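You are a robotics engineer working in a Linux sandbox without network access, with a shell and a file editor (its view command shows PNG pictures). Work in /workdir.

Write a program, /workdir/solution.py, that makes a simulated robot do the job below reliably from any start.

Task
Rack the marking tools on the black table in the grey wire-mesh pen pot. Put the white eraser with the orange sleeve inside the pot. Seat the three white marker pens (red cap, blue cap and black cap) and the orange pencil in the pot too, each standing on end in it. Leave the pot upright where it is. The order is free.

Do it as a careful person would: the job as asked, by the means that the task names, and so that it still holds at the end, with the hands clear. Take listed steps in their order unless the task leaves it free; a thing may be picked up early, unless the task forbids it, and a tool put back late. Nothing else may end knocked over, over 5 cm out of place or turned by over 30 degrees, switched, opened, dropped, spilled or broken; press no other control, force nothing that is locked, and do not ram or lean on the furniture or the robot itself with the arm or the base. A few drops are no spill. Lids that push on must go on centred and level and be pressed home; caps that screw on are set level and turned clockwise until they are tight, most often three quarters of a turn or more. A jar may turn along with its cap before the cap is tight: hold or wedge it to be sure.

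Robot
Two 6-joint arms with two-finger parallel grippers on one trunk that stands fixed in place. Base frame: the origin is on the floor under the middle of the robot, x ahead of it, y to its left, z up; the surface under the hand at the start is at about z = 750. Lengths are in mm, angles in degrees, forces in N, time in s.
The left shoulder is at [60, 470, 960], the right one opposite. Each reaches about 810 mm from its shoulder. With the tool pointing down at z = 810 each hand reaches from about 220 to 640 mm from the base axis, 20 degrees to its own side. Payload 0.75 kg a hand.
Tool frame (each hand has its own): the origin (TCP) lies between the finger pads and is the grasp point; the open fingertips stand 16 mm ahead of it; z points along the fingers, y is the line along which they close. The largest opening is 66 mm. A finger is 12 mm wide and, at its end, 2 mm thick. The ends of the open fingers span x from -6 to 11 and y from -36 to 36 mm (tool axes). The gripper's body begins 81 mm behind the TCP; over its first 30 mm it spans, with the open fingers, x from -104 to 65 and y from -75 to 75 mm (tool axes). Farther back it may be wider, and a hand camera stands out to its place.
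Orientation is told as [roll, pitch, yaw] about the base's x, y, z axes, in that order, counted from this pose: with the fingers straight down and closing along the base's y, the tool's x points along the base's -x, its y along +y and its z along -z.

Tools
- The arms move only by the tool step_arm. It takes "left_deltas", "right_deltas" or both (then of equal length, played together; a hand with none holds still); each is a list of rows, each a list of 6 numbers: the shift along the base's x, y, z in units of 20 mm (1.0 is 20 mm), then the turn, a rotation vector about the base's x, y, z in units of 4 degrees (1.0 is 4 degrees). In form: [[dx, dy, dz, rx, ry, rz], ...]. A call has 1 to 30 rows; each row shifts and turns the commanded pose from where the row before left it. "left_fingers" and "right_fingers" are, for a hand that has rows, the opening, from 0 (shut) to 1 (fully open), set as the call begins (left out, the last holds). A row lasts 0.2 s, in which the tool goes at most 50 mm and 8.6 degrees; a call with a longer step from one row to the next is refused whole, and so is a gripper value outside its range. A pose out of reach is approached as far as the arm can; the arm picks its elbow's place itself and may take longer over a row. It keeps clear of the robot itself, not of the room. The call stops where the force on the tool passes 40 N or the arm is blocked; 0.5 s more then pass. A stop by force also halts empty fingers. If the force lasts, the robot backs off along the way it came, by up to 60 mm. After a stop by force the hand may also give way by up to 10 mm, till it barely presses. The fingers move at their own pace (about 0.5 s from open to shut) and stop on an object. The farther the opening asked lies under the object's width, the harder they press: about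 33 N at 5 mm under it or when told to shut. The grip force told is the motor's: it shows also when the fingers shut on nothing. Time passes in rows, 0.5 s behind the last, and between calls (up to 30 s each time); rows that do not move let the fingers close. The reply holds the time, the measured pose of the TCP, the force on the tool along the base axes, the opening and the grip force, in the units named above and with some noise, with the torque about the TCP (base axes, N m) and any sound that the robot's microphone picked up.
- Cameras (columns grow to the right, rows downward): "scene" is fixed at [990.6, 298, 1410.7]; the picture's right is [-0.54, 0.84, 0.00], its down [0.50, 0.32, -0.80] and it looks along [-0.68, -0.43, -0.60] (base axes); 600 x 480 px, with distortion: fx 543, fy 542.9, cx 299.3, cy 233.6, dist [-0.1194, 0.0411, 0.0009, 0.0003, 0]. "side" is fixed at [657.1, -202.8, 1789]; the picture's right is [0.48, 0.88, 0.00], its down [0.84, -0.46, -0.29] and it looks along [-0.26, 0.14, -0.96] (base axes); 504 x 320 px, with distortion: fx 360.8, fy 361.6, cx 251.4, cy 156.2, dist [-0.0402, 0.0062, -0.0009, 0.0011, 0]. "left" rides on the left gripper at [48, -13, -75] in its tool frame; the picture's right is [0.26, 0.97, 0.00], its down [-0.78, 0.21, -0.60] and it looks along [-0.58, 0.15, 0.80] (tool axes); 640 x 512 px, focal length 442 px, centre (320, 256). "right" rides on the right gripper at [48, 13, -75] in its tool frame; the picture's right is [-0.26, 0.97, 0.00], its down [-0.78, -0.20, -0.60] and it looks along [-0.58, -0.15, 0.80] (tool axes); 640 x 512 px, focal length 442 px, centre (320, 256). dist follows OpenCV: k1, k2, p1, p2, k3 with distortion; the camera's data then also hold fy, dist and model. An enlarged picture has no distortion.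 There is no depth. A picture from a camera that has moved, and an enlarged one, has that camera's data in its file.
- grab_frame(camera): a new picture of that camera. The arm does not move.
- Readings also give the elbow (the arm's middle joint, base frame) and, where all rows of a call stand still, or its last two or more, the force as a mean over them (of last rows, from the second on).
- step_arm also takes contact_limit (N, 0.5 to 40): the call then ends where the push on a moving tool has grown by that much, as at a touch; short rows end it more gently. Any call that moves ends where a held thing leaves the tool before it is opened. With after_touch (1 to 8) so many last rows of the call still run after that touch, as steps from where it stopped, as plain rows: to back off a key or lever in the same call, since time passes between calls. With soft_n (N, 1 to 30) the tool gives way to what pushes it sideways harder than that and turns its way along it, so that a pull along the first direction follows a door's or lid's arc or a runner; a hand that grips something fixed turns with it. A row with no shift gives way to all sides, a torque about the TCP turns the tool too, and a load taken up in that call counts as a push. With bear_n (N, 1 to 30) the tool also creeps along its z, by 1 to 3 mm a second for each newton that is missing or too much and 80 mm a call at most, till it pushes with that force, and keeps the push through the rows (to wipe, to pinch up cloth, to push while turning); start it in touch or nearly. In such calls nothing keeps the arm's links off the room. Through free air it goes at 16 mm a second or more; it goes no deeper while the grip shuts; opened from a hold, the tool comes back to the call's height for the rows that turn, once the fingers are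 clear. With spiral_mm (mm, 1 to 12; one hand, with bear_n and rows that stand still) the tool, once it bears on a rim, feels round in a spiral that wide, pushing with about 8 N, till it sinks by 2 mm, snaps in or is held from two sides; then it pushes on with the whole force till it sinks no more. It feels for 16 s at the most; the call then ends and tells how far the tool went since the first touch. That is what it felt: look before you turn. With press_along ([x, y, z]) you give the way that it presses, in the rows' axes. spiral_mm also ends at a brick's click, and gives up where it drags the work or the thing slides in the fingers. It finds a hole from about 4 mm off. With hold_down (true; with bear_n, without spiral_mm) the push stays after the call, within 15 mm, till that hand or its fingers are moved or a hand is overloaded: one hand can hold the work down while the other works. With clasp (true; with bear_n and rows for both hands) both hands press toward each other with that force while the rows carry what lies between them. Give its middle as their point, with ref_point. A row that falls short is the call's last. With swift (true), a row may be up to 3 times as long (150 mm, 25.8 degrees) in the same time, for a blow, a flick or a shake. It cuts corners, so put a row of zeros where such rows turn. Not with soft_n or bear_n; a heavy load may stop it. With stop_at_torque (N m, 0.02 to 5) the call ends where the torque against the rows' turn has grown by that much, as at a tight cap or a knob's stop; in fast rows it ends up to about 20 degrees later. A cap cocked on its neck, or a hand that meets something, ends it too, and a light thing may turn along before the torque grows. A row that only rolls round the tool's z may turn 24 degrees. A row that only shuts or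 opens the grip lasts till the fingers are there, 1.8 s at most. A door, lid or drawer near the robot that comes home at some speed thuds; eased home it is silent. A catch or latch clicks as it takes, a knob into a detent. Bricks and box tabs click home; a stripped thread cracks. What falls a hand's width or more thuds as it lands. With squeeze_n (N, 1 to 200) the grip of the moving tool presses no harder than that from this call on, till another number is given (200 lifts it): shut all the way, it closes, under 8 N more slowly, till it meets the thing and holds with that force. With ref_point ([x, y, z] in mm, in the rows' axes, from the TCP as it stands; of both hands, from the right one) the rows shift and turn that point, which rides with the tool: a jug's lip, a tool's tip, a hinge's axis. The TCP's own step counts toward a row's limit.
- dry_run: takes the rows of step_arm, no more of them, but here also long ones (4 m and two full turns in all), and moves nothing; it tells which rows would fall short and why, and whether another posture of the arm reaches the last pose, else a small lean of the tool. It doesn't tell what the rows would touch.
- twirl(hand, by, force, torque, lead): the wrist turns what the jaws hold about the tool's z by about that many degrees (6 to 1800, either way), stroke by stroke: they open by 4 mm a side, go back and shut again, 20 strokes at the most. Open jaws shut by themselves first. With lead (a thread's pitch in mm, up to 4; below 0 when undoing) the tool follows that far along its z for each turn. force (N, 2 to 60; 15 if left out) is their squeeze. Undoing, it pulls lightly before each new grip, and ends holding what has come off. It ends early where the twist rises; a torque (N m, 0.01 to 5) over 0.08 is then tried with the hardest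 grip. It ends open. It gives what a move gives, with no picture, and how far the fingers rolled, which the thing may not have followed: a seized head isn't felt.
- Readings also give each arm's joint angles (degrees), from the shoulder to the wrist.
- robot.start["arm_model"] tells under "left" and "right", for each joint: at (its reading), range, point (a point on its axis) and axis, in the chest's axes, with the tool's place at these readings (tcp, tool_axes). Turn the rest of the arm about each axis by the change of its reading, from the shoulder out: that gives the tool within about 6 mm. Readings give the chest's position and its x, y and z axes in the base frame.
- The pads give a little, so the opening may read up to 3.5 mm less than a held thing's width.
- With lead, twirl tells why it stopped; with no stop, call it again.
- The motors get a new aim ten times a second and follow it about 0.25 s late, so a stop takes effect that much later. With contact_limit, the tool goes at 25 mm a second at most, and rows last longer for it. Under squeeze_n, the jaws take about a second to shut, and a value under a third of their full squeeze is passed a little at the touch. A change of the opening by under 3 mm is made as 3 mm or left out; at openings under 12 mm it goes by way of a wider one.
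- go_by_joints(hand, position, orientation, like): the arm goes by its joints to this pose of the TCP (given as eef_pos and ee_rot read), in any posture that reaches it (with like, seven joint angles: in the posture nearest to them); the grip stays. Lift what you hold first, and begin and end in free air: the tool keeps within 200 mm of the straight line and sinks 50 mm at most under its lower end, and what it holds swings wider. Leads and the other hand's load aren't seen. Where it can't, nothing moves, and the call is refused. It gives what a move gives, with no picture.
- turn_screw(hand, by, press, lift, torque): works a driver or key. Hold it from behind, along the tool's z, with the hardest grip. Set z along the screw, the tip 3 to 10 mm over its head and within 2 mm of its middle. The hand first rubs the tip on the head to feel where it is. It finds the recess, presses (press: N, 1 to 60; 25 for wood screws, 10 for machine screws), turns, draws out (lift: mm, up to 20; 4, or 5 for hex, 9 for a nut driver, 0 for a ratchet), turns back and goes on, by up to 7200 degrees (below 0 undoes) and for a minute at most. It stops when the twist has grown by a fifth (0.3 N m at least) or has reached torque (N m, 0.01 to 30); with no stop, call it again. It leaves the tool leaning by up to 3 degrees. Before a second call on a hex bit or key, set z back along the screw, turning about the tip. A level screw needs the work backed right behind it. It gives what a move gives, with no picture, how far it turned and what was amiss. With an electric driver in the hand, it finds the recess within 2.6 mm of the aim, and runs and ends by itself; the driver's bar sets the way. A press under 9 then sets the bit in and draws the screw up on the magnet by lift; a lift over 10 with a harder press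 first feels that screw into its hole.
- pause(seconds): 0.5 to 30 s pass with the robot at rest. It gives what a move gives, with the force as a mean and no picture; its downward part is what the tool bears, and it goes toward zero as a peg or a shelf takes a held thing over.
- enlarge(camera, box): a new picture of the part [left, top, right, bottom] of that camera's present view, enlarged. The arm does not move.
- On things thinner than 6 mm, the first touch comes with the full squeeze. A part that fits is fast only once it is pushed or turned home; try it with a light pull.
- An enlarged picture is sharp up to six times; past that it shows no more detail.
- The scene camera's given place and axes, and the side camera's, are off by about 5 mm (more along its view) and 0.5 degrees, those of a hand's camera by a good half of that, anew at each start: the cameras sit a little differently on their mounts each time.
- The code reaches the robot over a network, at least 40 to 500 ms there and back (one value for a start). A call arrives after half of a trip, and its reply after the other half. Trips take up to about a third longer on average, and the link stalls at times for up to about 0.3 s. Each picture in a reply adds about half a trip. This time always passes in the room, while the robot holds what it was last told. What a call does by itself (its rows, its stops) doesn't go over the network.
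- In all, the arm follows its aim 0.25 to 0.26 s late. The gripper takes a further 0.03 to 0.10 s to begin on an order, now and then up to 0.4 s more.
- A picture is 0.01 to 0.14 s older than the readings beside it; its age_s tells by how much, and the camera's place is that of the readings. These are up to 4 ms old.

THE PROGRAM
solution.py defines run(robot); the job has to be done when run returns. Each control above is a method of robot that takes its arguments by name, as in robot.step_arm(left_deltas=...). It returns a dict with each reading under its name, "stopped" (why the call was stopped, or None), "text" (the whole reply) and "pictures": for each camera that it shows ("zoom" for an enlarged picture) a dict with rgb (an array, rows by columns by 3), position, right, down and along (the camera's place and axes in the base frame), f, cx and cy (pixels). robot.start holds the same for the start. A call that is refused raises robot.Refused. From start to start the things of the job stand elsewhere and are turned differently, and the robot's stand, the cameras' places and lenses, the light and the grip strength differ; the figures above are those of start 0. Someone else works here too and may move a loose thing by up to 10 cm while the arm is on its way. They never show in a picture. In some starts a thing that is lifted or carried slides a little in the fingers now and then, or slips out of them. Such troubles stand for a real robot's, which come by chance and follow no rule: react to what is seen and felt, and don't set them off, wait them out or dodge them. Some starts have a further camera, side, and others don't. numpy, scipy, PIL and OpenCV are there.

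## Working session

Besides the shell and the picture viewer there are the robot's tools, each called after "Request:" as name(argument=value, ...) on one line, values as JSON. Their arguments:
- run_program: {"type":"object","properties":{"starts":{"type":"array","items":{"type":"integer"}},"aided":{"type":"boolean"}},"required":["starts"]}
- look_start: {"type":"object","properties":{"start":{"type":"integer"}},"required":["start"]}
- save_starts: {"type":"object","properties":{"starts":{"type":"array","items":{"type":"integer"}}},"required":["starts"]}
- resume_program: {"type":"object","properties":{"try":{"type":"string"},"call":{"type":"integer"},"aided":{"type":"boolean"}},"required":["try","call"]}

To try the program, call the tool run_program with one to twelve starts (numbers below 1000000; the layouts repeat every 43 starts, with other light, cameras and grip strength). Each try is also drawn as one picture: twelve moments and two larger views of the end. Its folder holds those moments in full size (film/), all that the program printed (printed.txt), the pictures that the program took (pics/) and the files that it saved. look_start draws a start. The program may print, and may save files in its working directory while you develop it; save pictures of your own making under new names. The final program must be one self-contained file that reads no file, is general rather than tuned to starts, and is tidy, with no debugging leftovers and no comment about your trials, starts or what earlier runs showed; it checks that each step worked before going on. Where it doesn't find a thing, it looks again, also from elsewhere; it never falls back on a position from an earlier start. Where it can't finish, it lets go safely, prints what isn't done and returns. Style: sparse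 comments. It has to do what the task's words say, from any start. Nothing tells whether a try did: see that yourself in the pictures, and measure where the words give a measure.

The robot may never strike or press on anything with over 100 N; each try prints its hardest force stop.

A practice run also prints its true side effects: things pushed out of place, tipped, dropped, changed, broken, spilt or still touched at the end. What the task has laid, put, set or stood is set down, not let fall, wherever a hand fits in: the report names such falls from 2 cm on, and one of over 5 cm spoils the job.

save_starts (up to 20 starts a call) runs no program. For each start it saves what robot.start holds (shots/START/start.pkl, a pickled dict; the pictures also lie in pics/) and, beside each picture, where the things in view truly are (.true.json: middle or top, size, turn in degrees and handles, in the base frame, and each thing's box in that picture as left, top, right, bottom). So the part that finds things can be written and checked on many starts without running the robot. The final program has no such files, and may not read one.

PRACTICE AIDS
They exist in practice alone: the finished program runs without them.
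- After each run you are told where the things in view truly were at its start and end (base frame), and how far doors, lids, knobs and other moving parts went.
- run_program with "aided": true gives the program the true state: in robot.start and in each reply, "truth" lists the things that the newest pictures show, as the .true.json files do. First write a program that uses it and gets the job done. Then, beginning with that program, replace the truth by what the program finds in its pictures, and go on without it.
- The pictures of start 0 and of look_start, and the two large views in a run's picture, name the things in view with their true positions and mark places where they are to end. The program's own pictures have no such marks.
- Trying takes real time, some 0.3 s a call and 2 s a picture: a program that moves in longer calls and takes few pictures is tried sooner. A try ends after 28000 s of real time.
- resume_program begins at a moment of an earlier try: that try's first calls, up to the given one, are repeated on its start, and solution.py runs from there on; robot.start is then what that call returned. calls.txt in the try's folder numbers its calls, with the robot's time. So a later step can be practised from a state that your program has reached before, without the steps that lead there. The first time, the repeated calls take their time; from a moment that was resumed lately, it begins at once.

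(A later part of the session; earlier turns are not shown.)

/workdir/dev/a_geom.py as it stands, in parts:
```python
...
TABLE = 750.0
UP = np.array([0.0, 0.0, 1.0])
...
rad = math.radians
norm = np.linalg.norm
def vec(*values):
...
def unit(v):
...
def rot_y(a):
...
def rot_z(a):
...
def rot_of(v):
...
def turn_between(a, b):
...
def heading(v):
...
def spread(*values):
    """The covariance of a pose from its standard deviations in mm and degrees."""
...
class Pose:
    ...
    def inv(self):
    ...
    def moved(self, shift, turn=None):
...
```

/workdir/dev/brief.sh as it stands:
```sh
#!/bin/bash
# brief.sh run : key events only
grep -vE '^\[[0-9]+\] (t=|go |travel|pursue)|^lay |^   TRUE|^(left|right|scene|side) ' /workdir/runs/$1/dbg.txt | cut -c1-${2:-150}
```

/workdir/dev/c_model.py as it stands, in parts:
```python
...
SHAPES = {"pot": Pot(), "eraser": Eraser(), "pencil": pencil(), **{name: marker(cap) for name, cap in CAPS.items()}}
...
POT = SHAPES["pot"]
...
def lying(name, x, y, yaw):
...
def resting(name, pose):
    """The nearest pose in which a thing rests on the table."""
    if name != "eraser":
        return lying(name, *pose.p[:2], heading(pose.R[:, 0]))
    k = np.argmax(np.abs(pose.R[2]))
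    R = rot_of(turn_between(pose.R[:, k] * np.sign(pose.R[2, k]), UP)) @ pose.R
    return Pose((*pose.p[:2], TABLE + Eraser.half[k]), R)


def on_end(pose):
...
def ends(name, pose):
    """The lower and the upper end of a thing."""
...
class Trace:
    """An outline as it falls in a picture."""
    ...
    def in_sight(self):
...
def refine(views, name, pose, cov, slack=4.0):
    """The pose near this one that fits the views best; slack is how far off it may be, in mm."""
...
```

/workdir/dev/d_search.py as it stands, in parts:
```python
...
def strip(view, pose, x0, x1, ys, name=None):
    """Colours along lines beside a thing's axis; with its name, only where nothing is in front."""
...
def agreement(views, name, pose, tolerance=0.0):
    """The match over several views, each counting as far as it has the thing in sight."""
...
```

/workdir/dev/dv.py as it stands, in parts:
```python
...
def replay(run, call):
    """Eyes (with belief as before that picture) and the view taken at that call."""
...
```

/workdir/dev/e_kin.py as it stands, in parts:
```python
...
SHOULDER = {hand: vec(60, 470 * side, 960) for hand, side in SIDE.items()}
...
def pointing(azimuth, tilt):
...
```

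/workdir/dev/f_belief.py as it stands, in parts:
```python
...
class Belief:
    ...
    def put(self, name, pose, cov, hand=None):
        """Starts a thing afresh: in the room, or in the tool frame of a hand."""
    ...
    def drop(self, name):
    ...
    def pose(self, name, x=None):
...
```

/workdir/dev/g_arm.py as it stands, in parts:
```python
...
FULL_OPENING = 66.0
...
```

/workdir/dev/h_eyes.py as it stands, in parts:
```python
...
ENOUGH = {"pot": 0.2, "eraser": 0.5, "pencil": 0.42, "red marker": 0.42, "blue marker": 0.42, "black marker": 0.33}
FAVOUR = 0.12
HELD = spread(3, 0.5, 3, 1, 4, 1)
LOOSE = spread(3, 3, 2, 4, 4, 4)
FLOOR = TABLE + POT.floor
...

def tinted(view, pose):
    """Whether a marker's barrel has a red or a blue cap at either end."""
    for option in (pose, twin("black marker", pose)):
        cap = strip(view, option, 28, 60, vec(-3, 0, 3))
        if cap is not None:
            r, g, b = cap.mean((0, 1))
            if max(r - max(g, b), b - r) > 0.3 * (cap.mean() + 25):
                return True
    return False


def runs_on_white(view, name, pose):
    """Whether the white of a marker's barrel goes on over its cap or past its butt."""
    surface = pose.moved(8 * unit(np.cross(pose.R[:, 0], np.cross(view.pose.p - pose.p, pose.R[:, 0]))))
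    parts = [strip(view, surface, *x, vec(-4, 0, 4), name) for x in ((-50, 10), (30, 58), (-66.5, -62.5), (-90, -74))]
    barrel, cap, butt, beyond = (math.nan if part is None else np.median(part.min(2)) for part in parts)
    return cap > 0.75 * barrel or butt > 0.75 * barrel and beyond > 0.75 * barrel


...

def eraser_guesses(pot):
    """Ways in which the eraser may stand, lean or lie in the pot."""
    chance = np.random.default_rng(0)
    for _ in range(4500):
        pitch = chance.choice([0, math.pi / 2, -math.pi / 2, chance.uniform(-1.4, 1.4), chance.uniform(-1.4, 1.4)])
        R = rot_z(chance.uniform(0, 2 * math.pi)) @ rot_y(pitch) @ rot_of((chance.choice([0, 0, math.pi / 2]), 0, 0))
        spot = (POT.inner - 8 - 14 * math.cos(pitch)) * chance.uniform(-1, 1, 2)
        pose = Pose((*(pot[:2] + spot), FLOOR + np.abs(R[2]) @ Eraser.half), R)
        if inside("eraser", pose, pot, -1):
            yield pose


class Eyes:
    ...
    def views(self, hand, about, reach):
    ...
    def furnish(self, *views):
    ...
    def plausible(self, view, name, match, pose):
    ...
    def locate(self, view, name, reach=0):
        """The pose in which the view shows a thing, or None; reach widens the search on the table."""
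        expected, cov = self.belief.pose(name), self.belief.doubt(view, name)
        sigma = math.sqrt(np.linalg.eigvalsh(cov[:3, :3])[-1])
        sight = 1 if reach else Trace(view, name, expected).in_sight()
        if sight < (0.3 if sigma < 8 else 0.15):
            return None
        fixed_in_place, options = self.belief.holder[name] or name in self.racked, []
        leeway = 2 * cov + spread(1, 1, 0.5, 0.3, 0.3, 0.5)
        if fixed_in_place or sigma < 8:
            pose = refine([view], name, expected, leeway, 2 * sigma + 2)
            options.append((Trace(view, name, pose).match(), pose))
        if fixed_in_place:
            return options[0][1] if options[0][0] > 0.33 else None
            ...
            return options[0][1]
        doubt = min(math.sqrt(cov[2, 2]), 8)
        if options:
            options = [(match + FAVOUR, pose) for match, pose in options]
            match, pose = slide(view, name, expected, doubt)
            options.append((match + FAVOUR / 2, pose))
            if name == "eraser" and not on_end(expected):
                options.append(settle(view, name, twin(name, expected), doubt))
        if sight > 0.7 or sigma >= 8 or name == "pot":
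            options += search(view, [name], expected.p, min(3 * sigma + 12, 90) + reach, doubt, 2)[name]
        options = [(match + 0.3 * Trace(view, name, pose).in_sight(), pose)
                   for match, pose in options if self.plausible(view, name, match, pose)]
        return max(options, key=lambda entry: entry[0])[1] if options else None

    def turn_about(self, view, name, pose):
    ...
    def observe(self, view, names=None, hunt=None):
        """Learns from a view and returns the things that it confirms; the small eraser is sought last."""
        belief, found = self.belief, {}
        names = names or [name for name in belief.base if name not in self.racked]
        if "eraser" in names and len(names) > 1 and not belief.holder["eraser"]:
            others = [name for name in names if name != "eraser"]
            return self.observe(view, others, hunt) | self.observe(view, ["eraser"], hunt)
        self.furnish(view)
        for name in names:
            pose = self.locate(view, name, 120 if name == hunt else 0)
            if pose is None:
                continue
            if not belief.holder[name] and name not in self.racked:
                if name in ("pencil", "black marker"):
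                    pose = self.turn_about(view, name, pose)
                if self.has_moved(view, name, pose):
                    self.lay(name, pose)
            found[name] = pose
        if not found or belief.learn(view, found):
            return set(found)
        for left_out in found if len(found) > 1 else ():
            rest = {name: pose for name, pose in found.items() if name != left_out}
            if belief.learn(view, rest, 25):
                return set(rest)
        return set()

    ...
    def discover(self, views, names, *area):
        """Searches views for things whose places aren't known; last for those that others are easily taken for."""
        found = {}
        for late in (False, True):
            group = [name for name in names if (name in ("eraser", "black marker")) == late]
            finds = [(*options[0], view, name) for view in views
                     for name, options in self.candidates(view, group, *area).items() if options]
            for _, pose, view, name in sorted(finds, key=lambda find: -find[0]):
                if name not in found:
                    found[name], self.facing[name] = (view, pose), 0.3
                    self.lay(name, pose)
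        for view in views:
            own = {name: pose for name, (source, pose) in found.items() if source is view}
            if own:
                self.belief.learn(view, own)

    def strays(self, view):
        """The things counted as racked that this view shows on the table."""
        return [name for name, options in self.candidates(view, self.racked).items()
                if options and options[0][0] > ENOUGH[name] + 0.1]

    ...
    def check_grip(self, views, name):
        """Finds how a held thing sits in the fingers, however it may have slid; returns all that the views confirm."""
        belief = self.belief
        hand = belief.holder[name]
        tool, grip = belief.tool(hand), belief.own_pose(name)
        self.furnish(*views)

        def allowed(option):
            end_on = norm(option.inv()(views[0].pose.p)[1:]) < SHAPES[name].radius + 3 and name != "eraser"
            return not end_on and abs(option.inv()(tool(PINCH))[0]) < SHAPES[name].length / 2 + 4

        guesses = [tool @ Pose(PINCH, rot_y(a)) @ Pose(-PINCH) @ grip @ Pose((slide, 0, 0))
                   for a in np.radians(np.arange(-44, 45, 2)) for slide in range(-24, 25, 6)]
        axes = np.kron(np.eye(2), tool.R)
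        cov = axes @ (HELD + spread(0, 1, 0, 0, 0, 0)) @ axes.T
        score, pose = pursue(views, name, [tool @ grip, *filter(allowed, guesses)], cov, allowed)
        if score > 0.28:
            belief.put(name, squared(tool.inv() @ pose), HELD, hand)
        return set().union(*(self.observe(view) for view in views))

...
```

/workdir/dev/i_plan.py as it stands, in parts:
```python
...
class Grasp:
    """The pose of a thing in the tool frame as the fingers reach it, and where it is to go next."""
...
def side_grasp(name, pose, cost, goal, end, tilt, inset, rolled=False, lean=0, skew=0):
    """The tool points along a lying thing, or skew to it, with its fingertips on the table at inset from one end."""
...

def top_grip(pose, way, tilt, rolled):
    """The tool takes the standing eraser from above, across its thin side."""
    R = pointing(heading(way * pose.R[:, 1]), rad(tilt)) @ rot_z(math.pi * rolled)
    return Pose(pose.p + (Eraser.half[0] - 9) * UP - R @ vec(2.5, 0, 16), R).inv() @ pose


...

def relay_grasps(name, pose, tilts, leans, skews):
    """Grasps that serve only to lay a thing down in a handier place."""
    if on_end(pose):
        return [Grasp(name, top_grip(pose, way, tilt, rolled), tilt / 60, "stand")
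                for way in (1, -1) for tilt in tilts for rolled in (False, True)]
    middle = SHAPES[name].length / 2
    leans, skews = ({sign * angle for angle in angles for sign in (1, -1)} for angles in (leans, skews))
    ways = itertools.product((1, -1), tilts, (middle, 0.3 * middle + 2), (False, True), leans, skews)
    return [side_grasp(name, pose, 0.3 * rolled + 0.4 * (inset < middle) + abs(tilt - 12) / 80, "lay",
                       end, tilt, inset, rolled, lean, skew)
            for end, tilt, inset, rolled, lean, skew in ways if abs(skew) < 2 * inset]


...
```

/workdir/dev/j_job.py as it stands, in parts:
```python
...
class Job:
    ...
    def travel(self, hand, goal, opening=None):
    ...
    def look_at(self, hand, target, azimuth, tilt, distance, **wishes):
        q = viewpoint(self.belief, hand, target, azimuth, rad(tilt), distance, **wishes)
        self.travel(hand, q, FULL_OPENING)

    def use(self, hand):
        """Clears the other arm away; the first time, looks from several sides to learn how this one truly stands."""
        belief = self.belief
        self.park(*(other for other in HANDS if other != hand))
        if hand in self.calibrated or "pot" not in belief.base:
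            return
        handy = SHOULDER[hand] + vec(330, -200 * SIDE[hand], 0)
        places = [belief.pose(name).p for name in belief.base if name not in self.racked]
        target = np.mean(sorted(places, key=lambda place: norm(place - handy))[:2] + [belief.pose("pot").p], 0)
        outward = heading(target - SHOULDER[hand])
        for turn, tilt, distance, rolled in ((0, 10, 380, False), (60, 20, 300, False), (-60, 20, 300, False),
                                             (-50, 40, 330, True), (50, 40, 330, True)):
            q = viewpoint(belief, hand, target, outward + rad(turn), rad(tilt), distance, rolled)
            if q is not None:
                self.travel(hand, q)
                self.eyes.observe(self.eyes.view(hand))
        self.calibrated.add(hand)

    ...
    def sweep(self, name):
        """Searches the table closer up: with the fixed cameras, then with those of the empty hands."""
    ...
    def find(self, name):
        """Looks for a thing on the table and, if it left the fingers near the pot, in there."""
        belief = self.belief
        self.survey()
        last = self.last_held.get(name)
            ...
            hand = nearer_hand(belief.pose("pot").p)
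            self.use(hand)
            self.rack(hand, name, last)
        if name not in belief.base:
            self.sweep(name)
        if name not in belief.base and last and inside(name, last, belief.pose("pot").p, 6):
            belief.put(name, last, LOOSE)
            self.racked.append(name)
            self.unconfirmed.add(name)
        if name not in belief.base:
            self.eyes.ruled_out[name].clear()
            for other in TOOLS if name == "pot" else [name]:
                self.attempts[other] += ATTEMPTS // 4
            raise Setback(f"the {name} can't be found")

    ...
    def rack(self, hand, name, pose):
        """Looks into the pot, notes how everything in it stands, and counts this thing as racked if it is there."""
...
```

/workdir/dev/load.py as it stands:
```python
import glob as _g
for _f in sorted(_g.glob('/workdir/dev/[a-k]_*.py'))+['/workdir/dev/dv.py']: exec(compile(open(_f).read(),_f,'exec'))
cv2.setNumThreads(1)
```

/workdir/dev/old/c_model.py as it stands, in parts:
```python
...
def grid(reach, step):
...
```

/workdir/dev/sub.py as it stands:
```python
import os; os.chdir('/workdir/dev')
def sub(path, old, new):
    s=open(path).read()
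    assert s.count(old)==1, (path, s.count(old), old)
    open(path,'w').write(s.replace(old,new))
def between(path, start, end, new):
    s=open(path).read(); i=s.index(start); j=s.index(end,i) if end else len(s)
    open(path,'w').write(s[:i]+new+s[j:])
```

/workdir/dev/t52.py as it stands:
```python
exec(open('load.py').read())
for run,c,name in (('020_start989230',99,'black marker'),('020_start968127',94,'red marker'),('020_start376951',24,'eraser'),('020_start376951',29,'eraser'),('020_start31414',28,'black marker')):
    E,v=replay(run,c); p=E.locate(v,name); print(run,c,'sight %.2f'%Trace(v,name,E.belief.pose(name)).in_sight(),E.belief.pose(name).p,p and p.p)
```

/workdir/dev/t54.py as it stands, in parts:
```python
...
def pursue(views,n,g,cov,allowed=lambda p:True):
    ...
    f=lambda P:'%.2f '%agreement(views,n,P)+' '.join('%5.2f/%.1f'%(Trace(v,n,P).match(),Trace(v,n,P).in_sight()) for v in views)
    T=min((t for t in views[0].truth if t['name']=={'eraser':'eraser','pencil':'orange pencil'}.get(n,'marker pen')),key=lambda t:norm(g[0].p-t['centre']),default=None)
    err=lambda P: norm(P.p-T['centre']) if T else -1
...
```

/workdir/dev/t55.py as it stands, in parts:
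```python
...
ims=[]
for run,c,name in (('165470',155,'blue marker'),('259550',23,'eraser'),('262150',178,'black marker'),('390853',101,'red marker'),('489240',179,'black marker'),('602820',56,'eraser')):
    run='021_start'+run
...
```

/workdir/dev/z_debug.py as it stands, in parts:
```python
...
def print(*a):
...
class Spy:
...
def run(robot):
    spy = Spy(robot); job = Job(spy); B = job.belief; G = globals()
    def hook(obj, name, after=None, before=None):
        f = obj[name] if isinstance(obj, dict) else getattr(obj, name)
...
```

View /tmp/a.jpg

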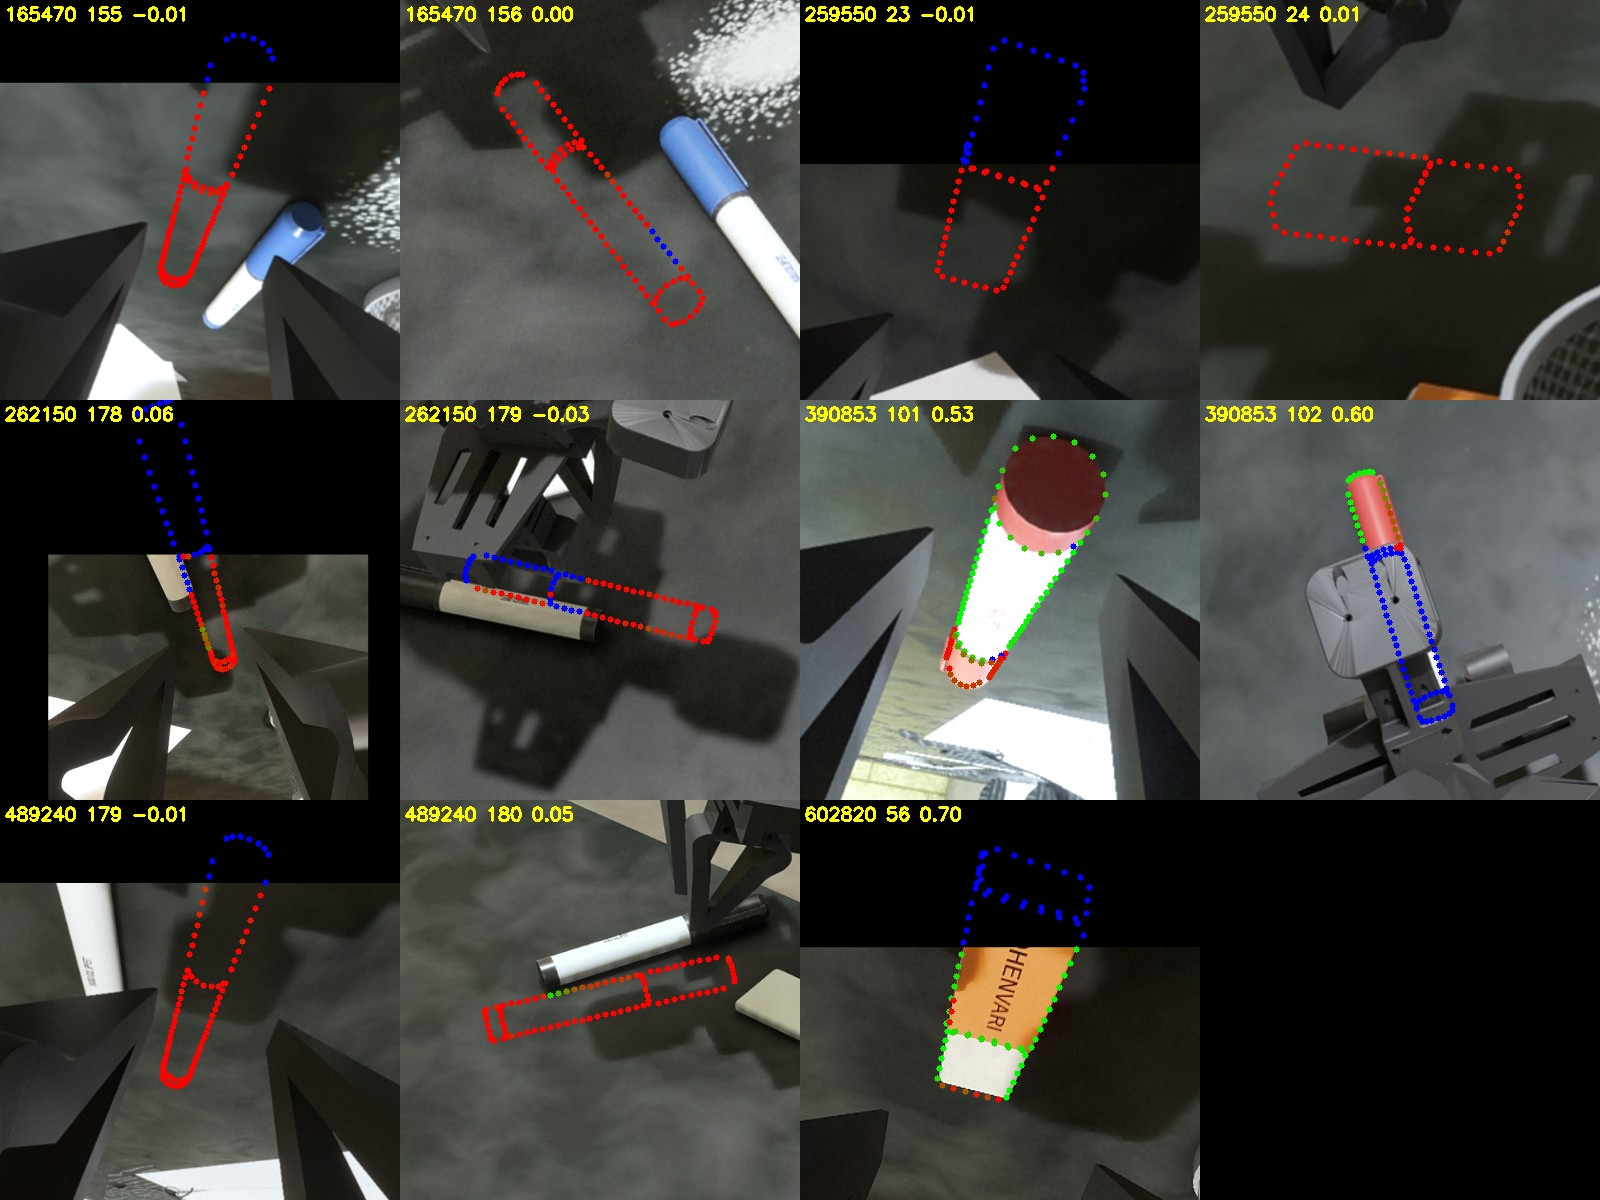

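```bash
cd /workdir/dev && python3 t50.py; python3 - <<'EOF'
exec(open('load.py').read())
for c in (101,115):
    E,v=replay('021_start390853',c); name='red marker'; pose=E.belief.pose(name)
    surface = pose.moved(8 * unit(np.cross(pose.R[:, 0], np.cross(v.pose.p - pose.p, pose.R[:, 0]))))
    for x in ((-50, 10), (30, 58), (-66.5, -62.5), (-90, -74)):
        p=strip(v, surface, *x, vec(-4, 0, 4), name); print(None if p is None else np.median(p.reshape(-1,3),0),end=' ')
    print()
EOF
```

```text
24 sigma 1.4 expected 0.72 sight 0.61 [577.7 154.  757.6]
    twin 0.86 sight 0.34 [560.2 138.9 757.7]
    search 0.84 sight 0.34 [560.6 139.2 756.7] True
    search 0.03 sight 0.74 [612.5 135.9 756.1] False
    search 0.01 sight 0.83 [565.6 174.4 756. ] False
    -> [577.7 154.  757.6]
29 sigma 1.1 expected 0.45 sight 1.00 [560.9 139.1 756.1]
    twin 0.81 sight 1.00 [578.1 153.9 755.9]
    search 0.37 sight 1.00 [567.2 151.3 761.2] False
    search 0.04 sight 0.99 [415.7 220.4 755.9] False
    search 0.02 sight 1.00 [535.2  99.4 756. ] False
    -> [578.  153.9 756. ]
32 sigma 1.2 expected 0.65 sight 0.72 [560.1 138.9 756.6]
    twin 0.74 sight 1.00 [577.2 153.7 757. ]
    search 0.64 sight 0.72 [560.  138.7 756.9] True
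    search 0.10 sight 1.00 [590.  144.4 756.2] False
    search 0.08 sight 1.00 [569.9 167.3 756. ] False
    -> [577.3 153.8 756.8]
34 sigma 0.8 expected 0.54 sight 0.84 [560.7 139.1 756.5]
    twin 0.74 sight 1.00 [577.6 153.7 757. ]
    search 0.74 sight 1.00 [577.5 153.6 757.1] True
    search 0.54 sight 0.84 [560.8 139.1 756.3] True
    search 0.12 sight 0.52 [538.8 142.9 761. ] False
    -> [577.8 153.9 756.7]
[254.8 254.5 254.6] [253.8 203.3 193.7] [237.4 156.9 153.8] [77.1 30.3 27.6] 
[254.7 254.5 254.7] [252.  198.5 191.5] [237.  156.7 151.9] [77.1 29.9 27. ] 
```

```bash
cd /workdir/dev && cat a_geom.py | sed -n 1,200p; mkdir -p old/v21 && cp [a-k]_*.py old/v21/
```

```text
"""Racks the eraser, the three markers and the pencil in the pen pot.

Things are found by fitting their outlines to the pictures, and the same fits tell how the soft arms truly stand.
Each thing is taken by one end, turned upright and lowered along a free line to the pot's floor."""

import copy
import itertools
import math

import cv2
import numpy as np
from scipy.spatial.distance import cdist
from scipy.spatial.transform import Rotation

TABLE = 750.0
UP = np.array([0.0, 0.0, 1.0])
DOWN = np.diag([-1.0, 1.0, -1.0])
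HANDS = ("left", "right")
rad = math.radians
norm = np.linalg.norm


def vec(*values):
    return np.array(values, float)


def unit(v):
    return v / (norm(v, axis=-1, keepdims=True) + 1e-12)


def rot_y(a):
    c, s = math.cos(a), math.sin(a)
    return np.array([[c, 0, s], [0, 1, 0], [-s, 0, c]])


def rot_z(a):
    c, s = math.cos(a), math.sin(a)
    return np.array([[c, -s, 0], [s, c, 0], [0, 0, 1]])


def rot_of(v):
    return cv2.Rodrigues(np.asarray(v, float))[0]


def turn_of(R):
    v = vec(R[2, 1] - R[1, 2], R[0, 2] - R[2, 0], R[1, 0] - R[0, 1]) / 2
    s, c = math.sqrt(v @ v), (R[0, 0] + R[1, 1] + R[2, 2] - 1) / 2
    return v * math.atan2(s, c) / max(s, 1e-15) if c > -0.9 else Rotation.from_matrix(R).as_rotvec()


def turn_between(a, b):
    axis = np.cross(a, b)
    return unit(axis) * math.atan2(norm(axis), a @ b)


def heading(v):
    return math.atan2(v[1], v[0])


def bearing(a):
    return vec(math.cos(a), math.sin(a), 0)


def grid(reach, step):
    t = np.arange(-round(reach / step), round(reach / step) + 1) * step
    return np.stack(np.meshgrid(t, t), -1).reshape(-1, 2)


def spread(*values):
    """The covariance of a pose from its standard deviations in mm and degrees."""
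    return np.diag(np.maximum(np.r_[values[:3], np.radians(values[3:])], 1e-4) ** 2)


class Pose:
    def __init__(self, p=(0, 0, 0), R=None):
        self.p = np.array(p, float)
        self.R = np.eye(3) if R is None else R

    def __matmul__(self, other):
        return Pose(self.p + self.R @ other.p, self.R @ other.R)

    def __call__(self, points):
        return np.asarray(points, float) @ self.R.T + self.p

    def inv(self):
        return Pose(-self.R.T @ self.p, self.R.T)

    def moved(self, shift, turn=None):
        return Pose(self.p + shift, self.R if turn is None else rot_of(turn) @ self.R)

    def minus(self, other):
        return np.r_[self.p - other.p, turn_of(self.R @ other.R.T)]

    def toward(self, other, share):
        d = other.minus(self) * share
        return self.moved(d[:3], d[3:])


def differs(a, b, shift, degrees):
    d = a.minus(b)
    return norm(d[:3]) > shift or norm(d[3:]) > rad(degrees)
```

```bash
cd /workdir/dev && cat b_view.py; cat x1.py x2.py x3.py; cat build.sh
```

```text
# ---------------------------------------------------------------- pictures

WHITE, GREY, RED, BLUE, ORANGE, DARK = range(6)
BRIGHT = 95


def layers_of(rgb):
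    r, g, b = cv2.split(rgb)
    grey = (r + g + b) / 3
    return np.stack([np.minimum(np.minimum(r, g), b), grey, r - np.maximum(g, b), b - r,
                     np.minimum(r, 1.3 * g) - b, -np.maximum(np.maximum(r, g), b)])


def sample(image, uv):
    flat = uv.reshape(-1, uv.shape[-2], 2).astype(np.float32) if uv.ndim > 2 else uv[None].astype(np.float32)
    out = cv2.remap(image, flat, None, cv2.INTER_LINEAR, borderMode=cv2.BORDER_REPLICATE)
    return out.reshape(uv.shape[:-1] + image.shape[2:])


def behind(eye, points, balls):
    centres, rays = balls[:, :3] - eye, points - eye
    along = unit(rays) @ centres.T
    inside = balls[:, 3] ** 2 - (centres ** 2).sum(1) + along ** 2
    return ((inside > 0) & (along > 0) & (along < norm(rays, axis=1)[:, None] - 2)).any(1)


class View:
    def __init__(self, picture, camera):
        self.camera = camera
        self.rgb = np.asarray(picture["rgb"])[..., :3].astype(np.float32)
        axes = np.c_[picture["right"], picture["down"], picture["along"]]
        self.told = self.pose = Pose(picture["position"], Rotation.from_matrix(axes).as_matrix())
        self.f = vec(picture["f"], picture.get("fy", picture["f"]))
        self.c = vec(picture["cx"], picture["cy"])
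        self.dist = picture.get("dist")
        self.size = vec(self.rgb.shape[1], self.rgb.shape[0])
        self.clear = np.ones(self.rgb.shape[:2], np.float32)
        self.clear[[0, 1, -2, -1]] = 0
        self.clear[:, [0, 1, -2, -1]] = 0
        self.blockers = {}
        self.cache = {}

    def pixels(self, points):
        d = (np.asarray(points) - self.pose.p) @ self.pose.R
        xy = np.clip(d[..., :2] / np.maximum(d[..., 2:], 1.0), -4, 4)
        if self.dist is not None:
            k1, k2, p1, p2, k3 = self.dist
            x, y = xy[..., 0], xy[..., 1]
            r = np.minimum(x * x + y * y, 1.2)
            g = 1 + r * (k1 + r * (k2 + r * k3))
            xy = np.stack([x * g + 2 * p1 * x * y + p2 * (r + 2 * x * x),
                           y * g + p1 * (r + 2 * y * y) + 2 * p2 * x * y], -1)
        return xy * self.f + self.c

    def scale(self, points):
        """Pixels to the millimetre."""
        return self.f[0] / np.maximum((points - self.pose.p) @ self.pose.R[:, 2], 20.0)

    def shows(self, uv):
        return sample(self.clear, uv) > 0.9

    def blocked(self, points, name):
        """Which points lie behind the balls that stand for other things."""
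        balls = [b for owner, b in self.blockers.items() if owner != name]
        return behind(self.pose.p, points, np.vstack(balls)) if balls else np.zeros(len(points), bool)

    def layers(self, blur):
        if blur not in self.cache:
            self.cache[blur] = layers_of(cv2.GaussianBlur(self.rgb, (0, 0), blur))
        return self.cache[blur]

    def hide(self, points, margin=3):
        uv = np.clip(self.pixels(points), -3000, 3000)
        hull = cv2.convexHull(uv.round().astype(np.int32))
        cv2.fillConvexPoly(self.clear, hull, 0)
        cv2.polylines(self.clear, [hull], True, 0, 2 * margin + 1)

    def without(self, things):
        """The same view with these things, each a set of balls, blanked out."""
        view = copy.copy(self)
        view.clear = self.clear.copy()
        for balls in things:
            view.hide(np.vstack([balls[:, :3] + (balls[:, 3:] + 3) * way for way in np.r_[np.eye(3), -np.eye(3)]]), 2)
        return view
def extra(job, spy, hook):
    B = job.belief
    def contents():
        pot = B.pose('pot').p; tp = np.array(true_of(spy, 'pot', B.pose('pot'))['centre'], float)
        for t in spy.truth:
            if norm((t['centre'] - tp)[:2]) < 60: print('   TRUE', t, 'rel', t['centre'] - tp)
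        for name in job.racked:
            P = B.pose(name); t = true_of(spy, name, P)
            if t is None: continue
            c = np.array(t['centre'], float) + (pot - tp) * (1, 1, 0)
            a = bearing(rad(t['yaw'])); tilt = rad(t['tilt'])
            opts = [a * s1 * math.cos(tilt) + UP * math.sin(tilt) for s1 in (1, -1)]
            L = SHAPES[name].length / 2
            u = min(opts, key=lambda u: norm((c - u * L - pot)[:2]))
            B.put(name, Pose(c, rot_of(turn_between(vec(1, 0, 0), u))) if name != 'eraser' else Pose(c, rot_z(heading(u)) @ rot_y(-tilt)), spread(2, 2, 2, 3, 3, 3))
    job.contents = contents
    hook(job, 'placing', lambda r, hand, name, grip, az=None, lines=None: r.tool is not None and lines is None and B.holder[name] and print('placing', round(r.cost, 1), 'az', math.degrees(r.azimuth), 'way', r.way * 100, 'foot', r.tool(foot_of(name, grip)[0]) - B.pose('pot').p, getattr(r, 'gap', None), getattr(r, 'drop', None)))
def extra(job, spy, hook):
    A, B = job.arms, job.belief
    S1 = np.radians([0, 1.05, 0.38, 0.43, 0.13, 0]); P1 = np.radians([0.14, 0.36, 0.37, 0.14, 0.17, 0.15]); PL = np.radians([0, 0.59, 0, 0, 0, 0])
    old = A.follow
    def make(gain, keep):
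        bias = {h: np.zeros(6) for h in HANDS}
        def follow(hand, path, opening=None):
            q0 = q = B.q[hand]; aim = solve(hand, A.command[hand])
            lead = np.zeros(6) if aim is None else aim - q + S1 * loads(q) - bias[hand]
            tools = []
            for goal in path:
                step, q = goal - q, goal
                play = P1 + PL * np.abs(loads(q))
                inside = np.clip(lead, -play, play)
                excess = (lead - inside) * math.exp(-norm(step) / rad(25)) * ((lead - inside) * step > -1e-7) * (keep if not tools else 1)
                lead = np.clip(inside + 15 * step, -play, play) + excess
                tools.append(chain(hand, q - S1 * loads(q) + bias[hand] + lead)[2])
            r = A.send(hand, tools, opening)
            if not r:
                moved = B.q[hand] - q0
                err = q + lead - B.q[hand] - np.sign(moved) * play
                bias[hand] += gain * np.clip(err, -rad(.8), rad(.8)) * (moved * np.sign(step) > rad(.15))
            return r
        return follow
    variants = {'old': old, 'g.25 keep': make(.25, 1), 'g.25 none': make(.25, 0), 'g.45 none': make(.45, 0), 'g.35 half': make(.35, .5)}
    def runit():
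        for h in HANDS: A.jump(h, PARKED[h])
        hand = 'left'; res = {}
        for name, f in variants.items():
            A.follow = f
            for r, a, tilt, az in ((350, -30, 40, 20), (480, -40, 45, -70), (560, -35, 20, -35), (600, -45, 25, -30), (640, -40, 50, -20)):
                top = Pose(vec(*(SHOULDER[hand] + r * bearing(rad(a)))[:2], 1030), pointing(rad(az), rad(tilt)))
                q = B.joints(hand, top)
                if awkwardness(q) == math.inf: top = top.moved(-30 * UP); q = B.joints(hand, top)
                A.swing(hand, q, 0)
                for k, dz in enumerate((-20, -55, -90)):
                    goal = top.moved(vec(3 * k, -2 * k, dz)); misses = []
                    for it in range(4):
                        A.line(hand, goal, 8 / (1 + it)); misses.append(norm(B.tool(hand)(vec(0, 0, 40)) - goal(vec(0, 0, 40))))
                    res.setdefault(name, []).append(misses)
            m = np.array(res[name])
            builtins.print(name, 'rms', np.sqrt((m ** 2).mean(0)).round(2).tolist(), 'far', np.sqrt((m[6:] ** 2).mean(0)).round(2).tolist(), 'best', m.min(1).mean().round(2), m.min(1).max().round(2))
    job.run = runit
def extra(job, spy, hook):
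    del job.eyes.fixed['side']
    job.parked = {hand: job.eyes.parking(hand) for hand in HANDS}
#!/bin/bash
cd /workdir/dev; cat [a-k]_*.py > ../solution.py
if [ "$1" != final ]; then cat z_debug.py "$@" >> ../solution.py; fi
python3 -m py_compile ../solution.py && wc -l ../solution.py
```

```bash
cd /workdir/dev && python3 - <<'EOF'
from sub import *
# standing pens
sub('c_model.py','''    if name != "eraser":
        return lying(name, *pose.p[:2], heading(pose.R[:, 0]))
    k =''','''    if name != "eraser" and on_end(pose):
        return pose.moved(UP * (TABLE - ends(name, pose)[0][2]))
    if name != "eraser":
        return lying(name, *pose.p[:2], heading(pose.R[:, 0]))
    k =''')
between('h_eyes.py','def tinted(','def runs_on_white(','''def tinted(view, pose):
    """Whether there is colour on what looks like the black marker, or just past its butt."""
    for x in ((28, 60), (-50, -10), (-101, -69)):
        part = strip(view, pose, *x, vec(-3, 0, 3))
        if part is not None:
            r, g, b = part.mean((0, 1))
            if max(r - max(g, b), b - r) > 0.3 * (part.mean() + 25):
                return True
    return False


''')
sub('h_eyes.py','return cap > 0.75 * barrel or','return cap > (0.75 if name == "black marker" else 0.87) * barrel or')
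sub('h_eyes.py','''def eraser_guesses(pot):''','''def upright_guesses(name, about, pot):
    """Ways in which a fallen pen may have come to stand on the table, by itself or against the pot."""
    shape = SHAPES[name]
    for foot in grid(92, 4) + about[:2]:
        gap = norm(pot[:2] - foot) - POT.radius - shape.radius
        leaning = vec(*(gap * unit(pot[:2] - foot)), POT.height)
        ways = [UP] * (gap > 0) + [unit(leaning)] * (gap > 0 and norm(leaning) < shape.length)
        for way, flip in itertools.product(ways, (1, -1)):
            yield Pose(vec(*foot, TABLE) + way * shape.length / 2, rot_of(turn_between(vec(flip, 0, 0), way)))


def eraser_guesses(pot):''')
sub('h_eyes.py','''        sight = 1 if reach else Trace(view, name, expected).in_sight()
        if sight < (0.3 if sigma < 8 else 0.15):''','''        sight = Trace(view, name, expected).in_sight()
        if sight < (0.3 if sigma < 8 else 0.15) and not reach:''')
sub('h_eyes.py','''        if sight > 0.7 or sigma >= 8 or name == "pot":''','''        if sight > 0.7 or sigma >= 8 or reach or name == "pot":''')
sub('h_eyes.py','''        options = [(match + 0.3 * Trace(view, name, pose).in_sight(), pose)
                   for match, pose in options if self.plausible(view, name, match, pose)]
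        return max(options, key=lambda entry: entry[0])[1] if options else None
''','''
        def merit(option):
            shown = Trace(view, name, option[1]).in_sight()
            return option[0] + 0.3 * shown + 0.7 * min(shown, sight)

        options = [option for option in options if self.plausible(view, name, *option)]
        return max(options, key=merit)[1] if options else None
''')
sub('h_eyes.py','''                if name in ("pencil", "black marker"):
                    pose = self.turn_about''','''                if name in ("pencil", "black marker") and not on_end(pose):
                    pose = self.turn_about''')
sub('h_eyes.py','''        found = {}
        for late in (False, True):
            group = [name for name in names if (name in ("eraser", "black marker")) == late]
''','''        found = {}
        for late in (None, *LOOK_ALIKES):
            group = [name for name in names if (name if name in LOOK_ALIKES else None) == late]
''')
sub('h_eyes.py','''FAVOUR = 0.12
''','''FAVOUR = 0.12
LOOK_ALIKES = ("eraser", "black marker")
''')
sub('h_eyes.py','''    def strays(self, view):''','''    def discover_upright(self, views, name, about):
        self.furnish(*views)

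        def allowed(option):
            return all(norm(option.p - place) > 25 for place in self.ruled_out[name])

        guesses = list(upright_guesses(name, about, self.belief.pose("pot").p))
        score, pose = pursue(views, name, guesses, spread(3, 3, 1, 3, 3, 0), allowed)
        if score > 0.45:
            self.belief.put(name, pose, spread(3, 3, 1, 2, 2, 0))

    def strays(self, view):''')
sub('h_eyes.py','''        score, pose = pursue(views, name, [tool @ grip, *filter(allowed, guesses)], cov, allowed)
        if score > 0.28:
''','''        before = refine(views, name, tool @ grip, cov)
        score, pose = pursue(views, name, [tool @ grip, *filter(allowed, guesses)], cov, allowed)
        if any(Trace(view, name, before).match() > max(Trace(view, name, pose).match() + 0.15, 0.6) for view in views):
            pose = before
        if score > min(0.28 + max(agreement(views, name, before), 0), 0.4):
''')
between('i_plan.py','def top_grip(','def relay_grasps(','''def top_grips(name, pose, tilts):
    """Grips from above on a thing that stands, across the eraser's thin side; each with its tilt and cost."""
    foot, top = ends(name, pose)
    inset = 9 if name == "eraser" else 22 if name == "pencil" and pose.R[2, 0] > 0 else 14
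    upright = rot_of(turn_between(UP, top - foot))
    for turn, tilt, rolled in itertools.product(range(0, 360, 180 if name == "eraser" else 45), tilts, (0, 1)):
        R = upright @ pointing(heading(pose.R[:, 1]) + rad(turn), rad(tilt)) @ rot_z(math.pi * rolled)
        tool = Pose(top - inset * unit(top - foot) - R @ vec(2.5, 0, 16), R)
        yield tool.inv() @ pose, tilt, 0.3 * rolled + 6 * abs(R[2, 1])


def onward_grasps(name, pose):
    """Grasps by one end, from which a thing goes into the pot or, if it is the lying eraser, onto its end."""
    if on_end(pose):
        return [Grasp(name, grip, cost, "pot") for grip, _, cost in top_grips(name, pose, (16, 8, 23, 0, 31, 40))]
    if name == "eraser":
        return [side_grasp(name, pose, abs(tilt - 42) / 30, "stand", end, tilt, 9)
                for end in (1, -1) for tilt in (42, 48, 35)]
    return [side_grasp(name, pose, abs(tilt - 40) / 60, "pot", end, tilt, 22 if name == "pencil" and end > 0 else 13)
            for end in (1, -1) for tilt in (40, 47, 32, 24)]


''')
sub('i_plan.py','''        return [Grasp(name, top_grip(pose, way, tilt, rolled), tilt / 60, "stand")
                for way in (1, -1) for tilt in tilts for rolled in (False, True)]
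''','''        return [Grasp(name, grip, cost + tilt / 60, "stand" if name == "eraser" else "lay")
                for grip, tilt, cost in top_grips(name, pose, tilts)]
''')
sub('j_job.py','''                self.travel(hand, q)
                self.eyes.observe''','''                self.travel(hand, q, FULL_OPENING)
                self.eyes.observe''')
sub('j_job.py','''            self.rack(hand, name, last)
        if name not in belief.base:
            self.sweep(name)
''','''            self.rack(hand, name, last)
            if name not in belief.base and name != "eraser":
                spot = vec(*ends(name, last)[0][:2], TABLE + 60)
                self.look_at(hand, spot, heading(spot - SHOULDER[hand]), 25, 320)
                self.eyes.discover_upright(self.eyes.views(hand, spot, 160), name, spot)
        if name not in belief.base:
            self.sweep(name)
''')
sub('j_job.py','''        """Looks for a thing on the table and, if it left the fingers near the pot, in there."""''',
'''        """Looks for a thing on the table and, if it left the fingers near the pot, in there or upright beside it."""''')
sub('j_job.py','''            self.eyes.ruled_out[name].clear()
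''','''            self.eyes.ruled_out[name].clear()
            self.waiting.add(name)
''')
EOF
grep -n "top_grip" *.py | grep -v "^t[0-9]"; python3 t52.py; python3 t50.py | grep -- "->"; python3 - <<'EOF'
exec(open('load.py').read())
for run,c,name in (('021_start602820',56,'eraser'),('021_start390853',101,'red marker')):
    E,v=replay(run,c); print(E.belief.pose(name).p, E.locate(v,name).p)
E,v=replay('021_start814651',3); E.discover([v],list(SHAPES)); print({n:E.belief.pose(n).p for n in E.belief.base})
for c,cs in ((156,(156,)),(158,(158,139)),(139,(139,))):
    E,v=replay('021_start945662',c); E.belief.drop('red marker'); vs=[v]+[replay('021_start945662',k)[1] for k in cs[1:]]
    t=time.process_time(); E.discover_upright(vs,'red marker',vec(490,190,800)); print(time.process_time()-t, E.belief.base.get('red marker') and ends('red marker',E.belief.pose('red marker')))
print([t for t in v.truth if t['name']=='marker pen'])
EOF
```

```text
i_plan.py:134:def top_grips(name, pose, tilts):
i_plan.py:148:        return [Grasp(name, grip, cost, "pot") for grip, _, cost in top_grips(name, pose, (16, 8, 23, 0, 31, 40))]
i_plan.py:160:                for grip, tilt, cost in top_grips(name, pose, tilts)]
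020_start989230 99 sight 0.31 [ 460.5 -126.7  759. ] [ 461.2 -127.7  760.1]
020_start968127 94 sight 0.78 [541.6 285.8 759.1] [510.4 355.4 759.9]
020_start376951 24 sight 0.61 [578.2 153.4 756. ] [577.7 154.  757.6]
020_start376951 29 sight 1.00 [560.6 139.4 756. ] [577.5 153.7 755.7]
020_start31414 28 sight 0.39 [ 452.3 -193.4  759. ] [ 461.7 -186.9  759. ]
    -> [577.7 154.  757.6]
    -> [578.  153.9 756. ]
    -> [577.3 153.8 756.8]
    -> [577.8 153.9 756.7]
[539.8 120.2 756. ] [539.6 119.9 756.5]
[557.3 124.  759.2] [557.2 124.1 758.8]
{'pencil': array([296.1, -60.5, 753.6]), 'red marker': array([556.3, 152. , 759. ]), 'blue marker': array([390.4,  76.3, 759. ]), 'pot': array([441.1, -63.5, 750. ]), 'eraser': array([ 358.8, -202.2,  756. ]), 'black marker': array([ 613.9, -256. ,  759. ])}Traceback (most recent call last):
  File "<stdin>", line 7, in <module>
  File "/workdir/dev/h_eyes.py", line 280, in discover_upright
    guesses = list(upright_guesses(name, about, self.belief.pose("pot").p))
  File "/workdir/dev/h_eyes.py", line 59, in upright_guesses
    ways = [UP] * (gap > 0) + [unit(leaning)] * (gap > 0 and norm(leaning) < shape.length)
           ~~~~~^~~~~~~~~~~
TypeError: can't multiply sequence by non-int of type 'numpy.bool'
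```

```bash
cd /workdir/dev && python3 - <<'EOF'
from sub import *
sub('h_eyes.py','''        ways = [UP] * (gap > 0) + [unit(leaning)] * (gap > 0 and norm(leaning) < shape.length)
        for way, flip in itertools.product(ways, (1, -1)):
''','''        ways = [unit(way) for way in (UP, leaning) if gap > 0 and norm(way) < shape.length]
        for way, flip in itertools.product(ways, (1, -1)):
''')
EOF
python3 - <<'EOF'
exec(open('load.py').read())
for c,cs in ((156,(156,)),(158,(158,139)),(139,(139,))):
    E,v=replay('021_start945662',c); E.belief.drop('red marker'); vs=[v]+[replay('021_start945662',k)[1] for k in cs[1:]]
    t=time.process_time(); E.discover_upright(vs,'red marker',vec(490,190,800)); print(time.process_time()-t, E.belief.base.get('red marker') and ends('red marker',E.belief.pose('red marker')))
print([t for t in v.truth if t['name']=='marker pen'])
EOF
sed -n 130,145p /workdir/runs/021_start945662/calls.txt | cut -c1-150
```

```text
5.068011275 (array([521.8, 220.3, 749.9]), array([507. , 219.5, 884.1]))
12.281202065999999 (array([521.2, 220.4, 750. ]), array([507. , 218.5, 884.2]))
6.240510886999999 (array([522.2, 216.9, 750.6]), array([505.2, 217.8, 884.5]))
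[{'name': 'marker pen', 'centre': [509.0, 213.0, 818.0], 'size': [135.0, 20.0, 18.0], 'yaw': -177.0, 'tilt': 96, 'foot_top_z': [749.0, 886.0]}, {'name': 'marker pen', 'centre': [274.0, 339.0, 759.0], 'size': [135.0, 20.0, 18.0], 'yaw': 150.0, 'tilt': 0, 'foot_top_z': [750.0, 768.0]}, {'name': 'marker pen', 'centre': [419.0, -138.0, 759.0], 'size': [135.0, 20.0, 18.0], 'yaw': 47.0, 'tilt': 0, 'foot_top_z': [750.0, 768.0]}]
130 252.8 s step_arm
131 254.8 s step_arm
132 254.8 s grab_frame
133 254.9 s enlarge
134 261.0 s step_arm
135 262.3 s step_arm
136 263.7 s step_arm
137 267.9 s step_arm
138 268.6 s go_by_joints
139 268.7 s grab_frame
140 277.7 s step_arm
141 277.8 s grab_frame
142 282.3 s step_arm
143 282.3 s grab_frame
144 289.6 s step_arm
145 290.9 s step_arm
```

```bash
cd /workdir/dev && python3 - <<'EOF'
from sub import *
sub('z_debug.py','''    spy = Spy(robot); job = Job(spy); B = job.belief; G = globals()
''','''    spy = Spy(robot); G = globals()
    if 'prepare' in G: prepare(spy)
    job = Job(spy); B = job.belief
''')
EOF
cat > x4.py <<'EOF'
def prepare(spy):
    spy.start = dict(spy.pause(seconds=0.5))
    spy.start['pictures'] = {c: spy.grab_frame(camera=c)['pictures'][c] for c in ('left', 'right', 'scene')}
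def extra(job, spy, hook):
    B = job.belief
    def after(r):
        job.use('left')
        job.rack('left', 'eraser', Pose(B.pose('pot').p + 35 * UP, rot_y(math.pi / 2)))
        job.last_held['red marker'] = Pose((515, 235, 960), rot_y(-1.4))
        job.eyes.backgrounds.clear()
        job.attempts.update({'blue marker': 99, 'black marker': 99, 'pencil': 99})
    hook(job, 'begin', after)
EOF
./build.sh x4.py
```

```text
2347 ../solution.py
```

Request:
resume_program(try="021_start945662", call=138, aided=true)

```text
start 945662: the program ran to its end; ended at 441 s after 80 calls; force stops 0; side effects: none; picture: runs/022_start945662/film.png
truly, at the start (base frame, mm): eraser middle [470.0, 104.0, 756.0], turned 4.0 degrees; pen pot middle [462.0, 193.0, 799.0], turned -156.0 degrees; marker pen middle [611.0, 249.0, 759.0], turned 117.0 degrees; marker pen middle [274.0, 339.0, 759.0], turned 150.0 degrees; marker pen middle [419.0, -138.0, 759.0], turned 47.0 degrees; orange pencil middle [311.0, 251.0, 753.0], turned 163.0 degrees; white tailor's chalk middle [300.0, -29.0, 753.0], turned -90.0 degrees
truly, at the end (base frame, mm): eraser middle [463.0, 178.0, 785.0], turned 87.0 degrees; pen pot middle [462.0, 193.0, 799.0], turned -155.0 degrees; marker pen middle [484.0, 186.0, 821.0], turned 4.0 degrees; marker pen middle [274.0, 339.0, 759.0], turned 150.0 degrees; marker pen middle [419.0, -138.0, 759.0], turned 47.0 degrees; orange pencil middle [311.0, 251.0, 753.0], turned 163.0 degrees
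the red marker isn't where it was | Not done: the blue marker isn't in the pot. | Not done: the black marker isn't in the pot. | Not done: the pencil isn't in the pot. | cpu 51 calls 80 pictures 32 attempts {'eraser': 0, 'pencil': 99, 'red
```

```bash
cd /workdir/dev && ./brief.sh 022_start945662 180; grep pursue /workdir/runs/022_start945662/dbg.txt | grep red | cut -c1-190
```

```text
[5] jump left
[6] jump right
[7] discover pot[-4.   0.1 -0. ]; eraser NOT FOUND; pen[-5.1  0.7  0.6]; red[-28.1  37.  -59. ] az131 el0 (T yaw-177 tilt96 z749); blu[-5.2 -0.5  0. ]; bla[-3.1  2.9  0. ]
===== red marker
plan left cost 0.0 pot slant 50 tool [452. 298. 767.] az -48 cpu 18
the red marker isn't where it was
!!!!! RECOVER 29
===== red marker
[33] discover red marker NOT FOUND
plan left cost 0.1 pot slant -16 tool [506. 218. 887.] az -2 cpu 42
[57] grip 0 -> 18.5 tool [506.  218.3 886.3] lowest 868.3
lower pot cost 0.0 foot [22.5 -5.   0.1] top [ 22.5  -5.  135.1] az 17
[73] grip 27 -> 27.4 tool [489.5 189.7 888. ] lowest 870.3
strays []
Not done: the blue marker isn't in the pot.
Not done: the black marker isn't in the pot.
Not done: the pencil isn't in the pot.
cpu 51 calls 80 pictures 32 attempts {'eraser': 0, 'pencil': 99, 'red marker': 2, 'blue marker': 99, 'black marker': 99}
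[35] pursue n=1 score -1.00 red[  6.  22. 142.] az0 el80 (T yaw-177 tilt96 z749) moved [0. 0. 0.] 0deg le:-0.07/0.8 sc:0.00/0.7
[35] pursue n=2347 score 0.12 red[-48.5 -13.6  -2. ] az177 el60 (T yaw-177 tilt96 z749) moved [ -54.5  -35.6 -144. ] 40deg le:0.24/1.0 sc:0.01/0.9
[38] pursue n=1 score -1.00 red[  6.  22. 142.] az0 el80 (T yaw-177 tilt96 z749) moved [0. 0. 0.] 0deg le:-0.02/0.8 sc:0.01/0.7
[38] pursue n=2347 score 0.18 red[-28.9 -19.5   5.1] az-48 el89 (T yaw-177 tilt96 z749) moved [ -34.9  -41.5 -136.9] 171deg le:0.31/0.7 sc:0.04/0.9
[42] pursue n=1 score -1.00 red[  6.  22. 142.] az0 el80 (T yaw-177 tilt96 z749) moved [0. 0. 0.] 0deg le:0.01/0.8 sc:0.01/0.7
[42] pursue n=2341 score 0.10 red[-32.2 -15.6  -5.8] az-31 el56 (T yaw-177 tilt96 z749) moved [ -38.2  -37.6 -147.8] 26deg le:0.06/1.0 sc:0.14/0.8
[45] pursue n=6644 score 0.71 red[ 7.5  5.4 -0.3] az-176 el83 (T yaw-177 tilt96 z749) moved [105.   75.4   0.2] 7deg le:0.61/1.0 sc:0.81/1.0
[60] pursue n=316 score 0.78 red[ 7.6  5.6 -0.4] az-178 el83 (T yaw-179 tilt96 z811) moved [0.4 0.1 1.4] 1deg le:0.72/0.7 sc:0.85/0.9
[63] pursue n=316 score 0.70 red[6.4 4.9 0.1] az-17 el90 (T yaw13 tilt89 z903) moved [-0.7 -0.4 -1.3] 0deg le:0.54/0.7 sc:0.86/0.9
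[77] pursue n=1 score 0.65 red[7.5 5.6 0.9] az-148 el90 (T yaw4 tilt90 z754) moved [ 0.3  0.4 -0.3] 0deg le:0.63/0.9 sc:0.66/1.0
[77] pursue n=1328 score 0.65 red[7.5 5.6 0.9] az-148 el90 (T yaw4 tilt90 z754) moved [ 0.3  0.4 -0.3] 0deg le:0.63/0.9 sc:0.66/1.0
```

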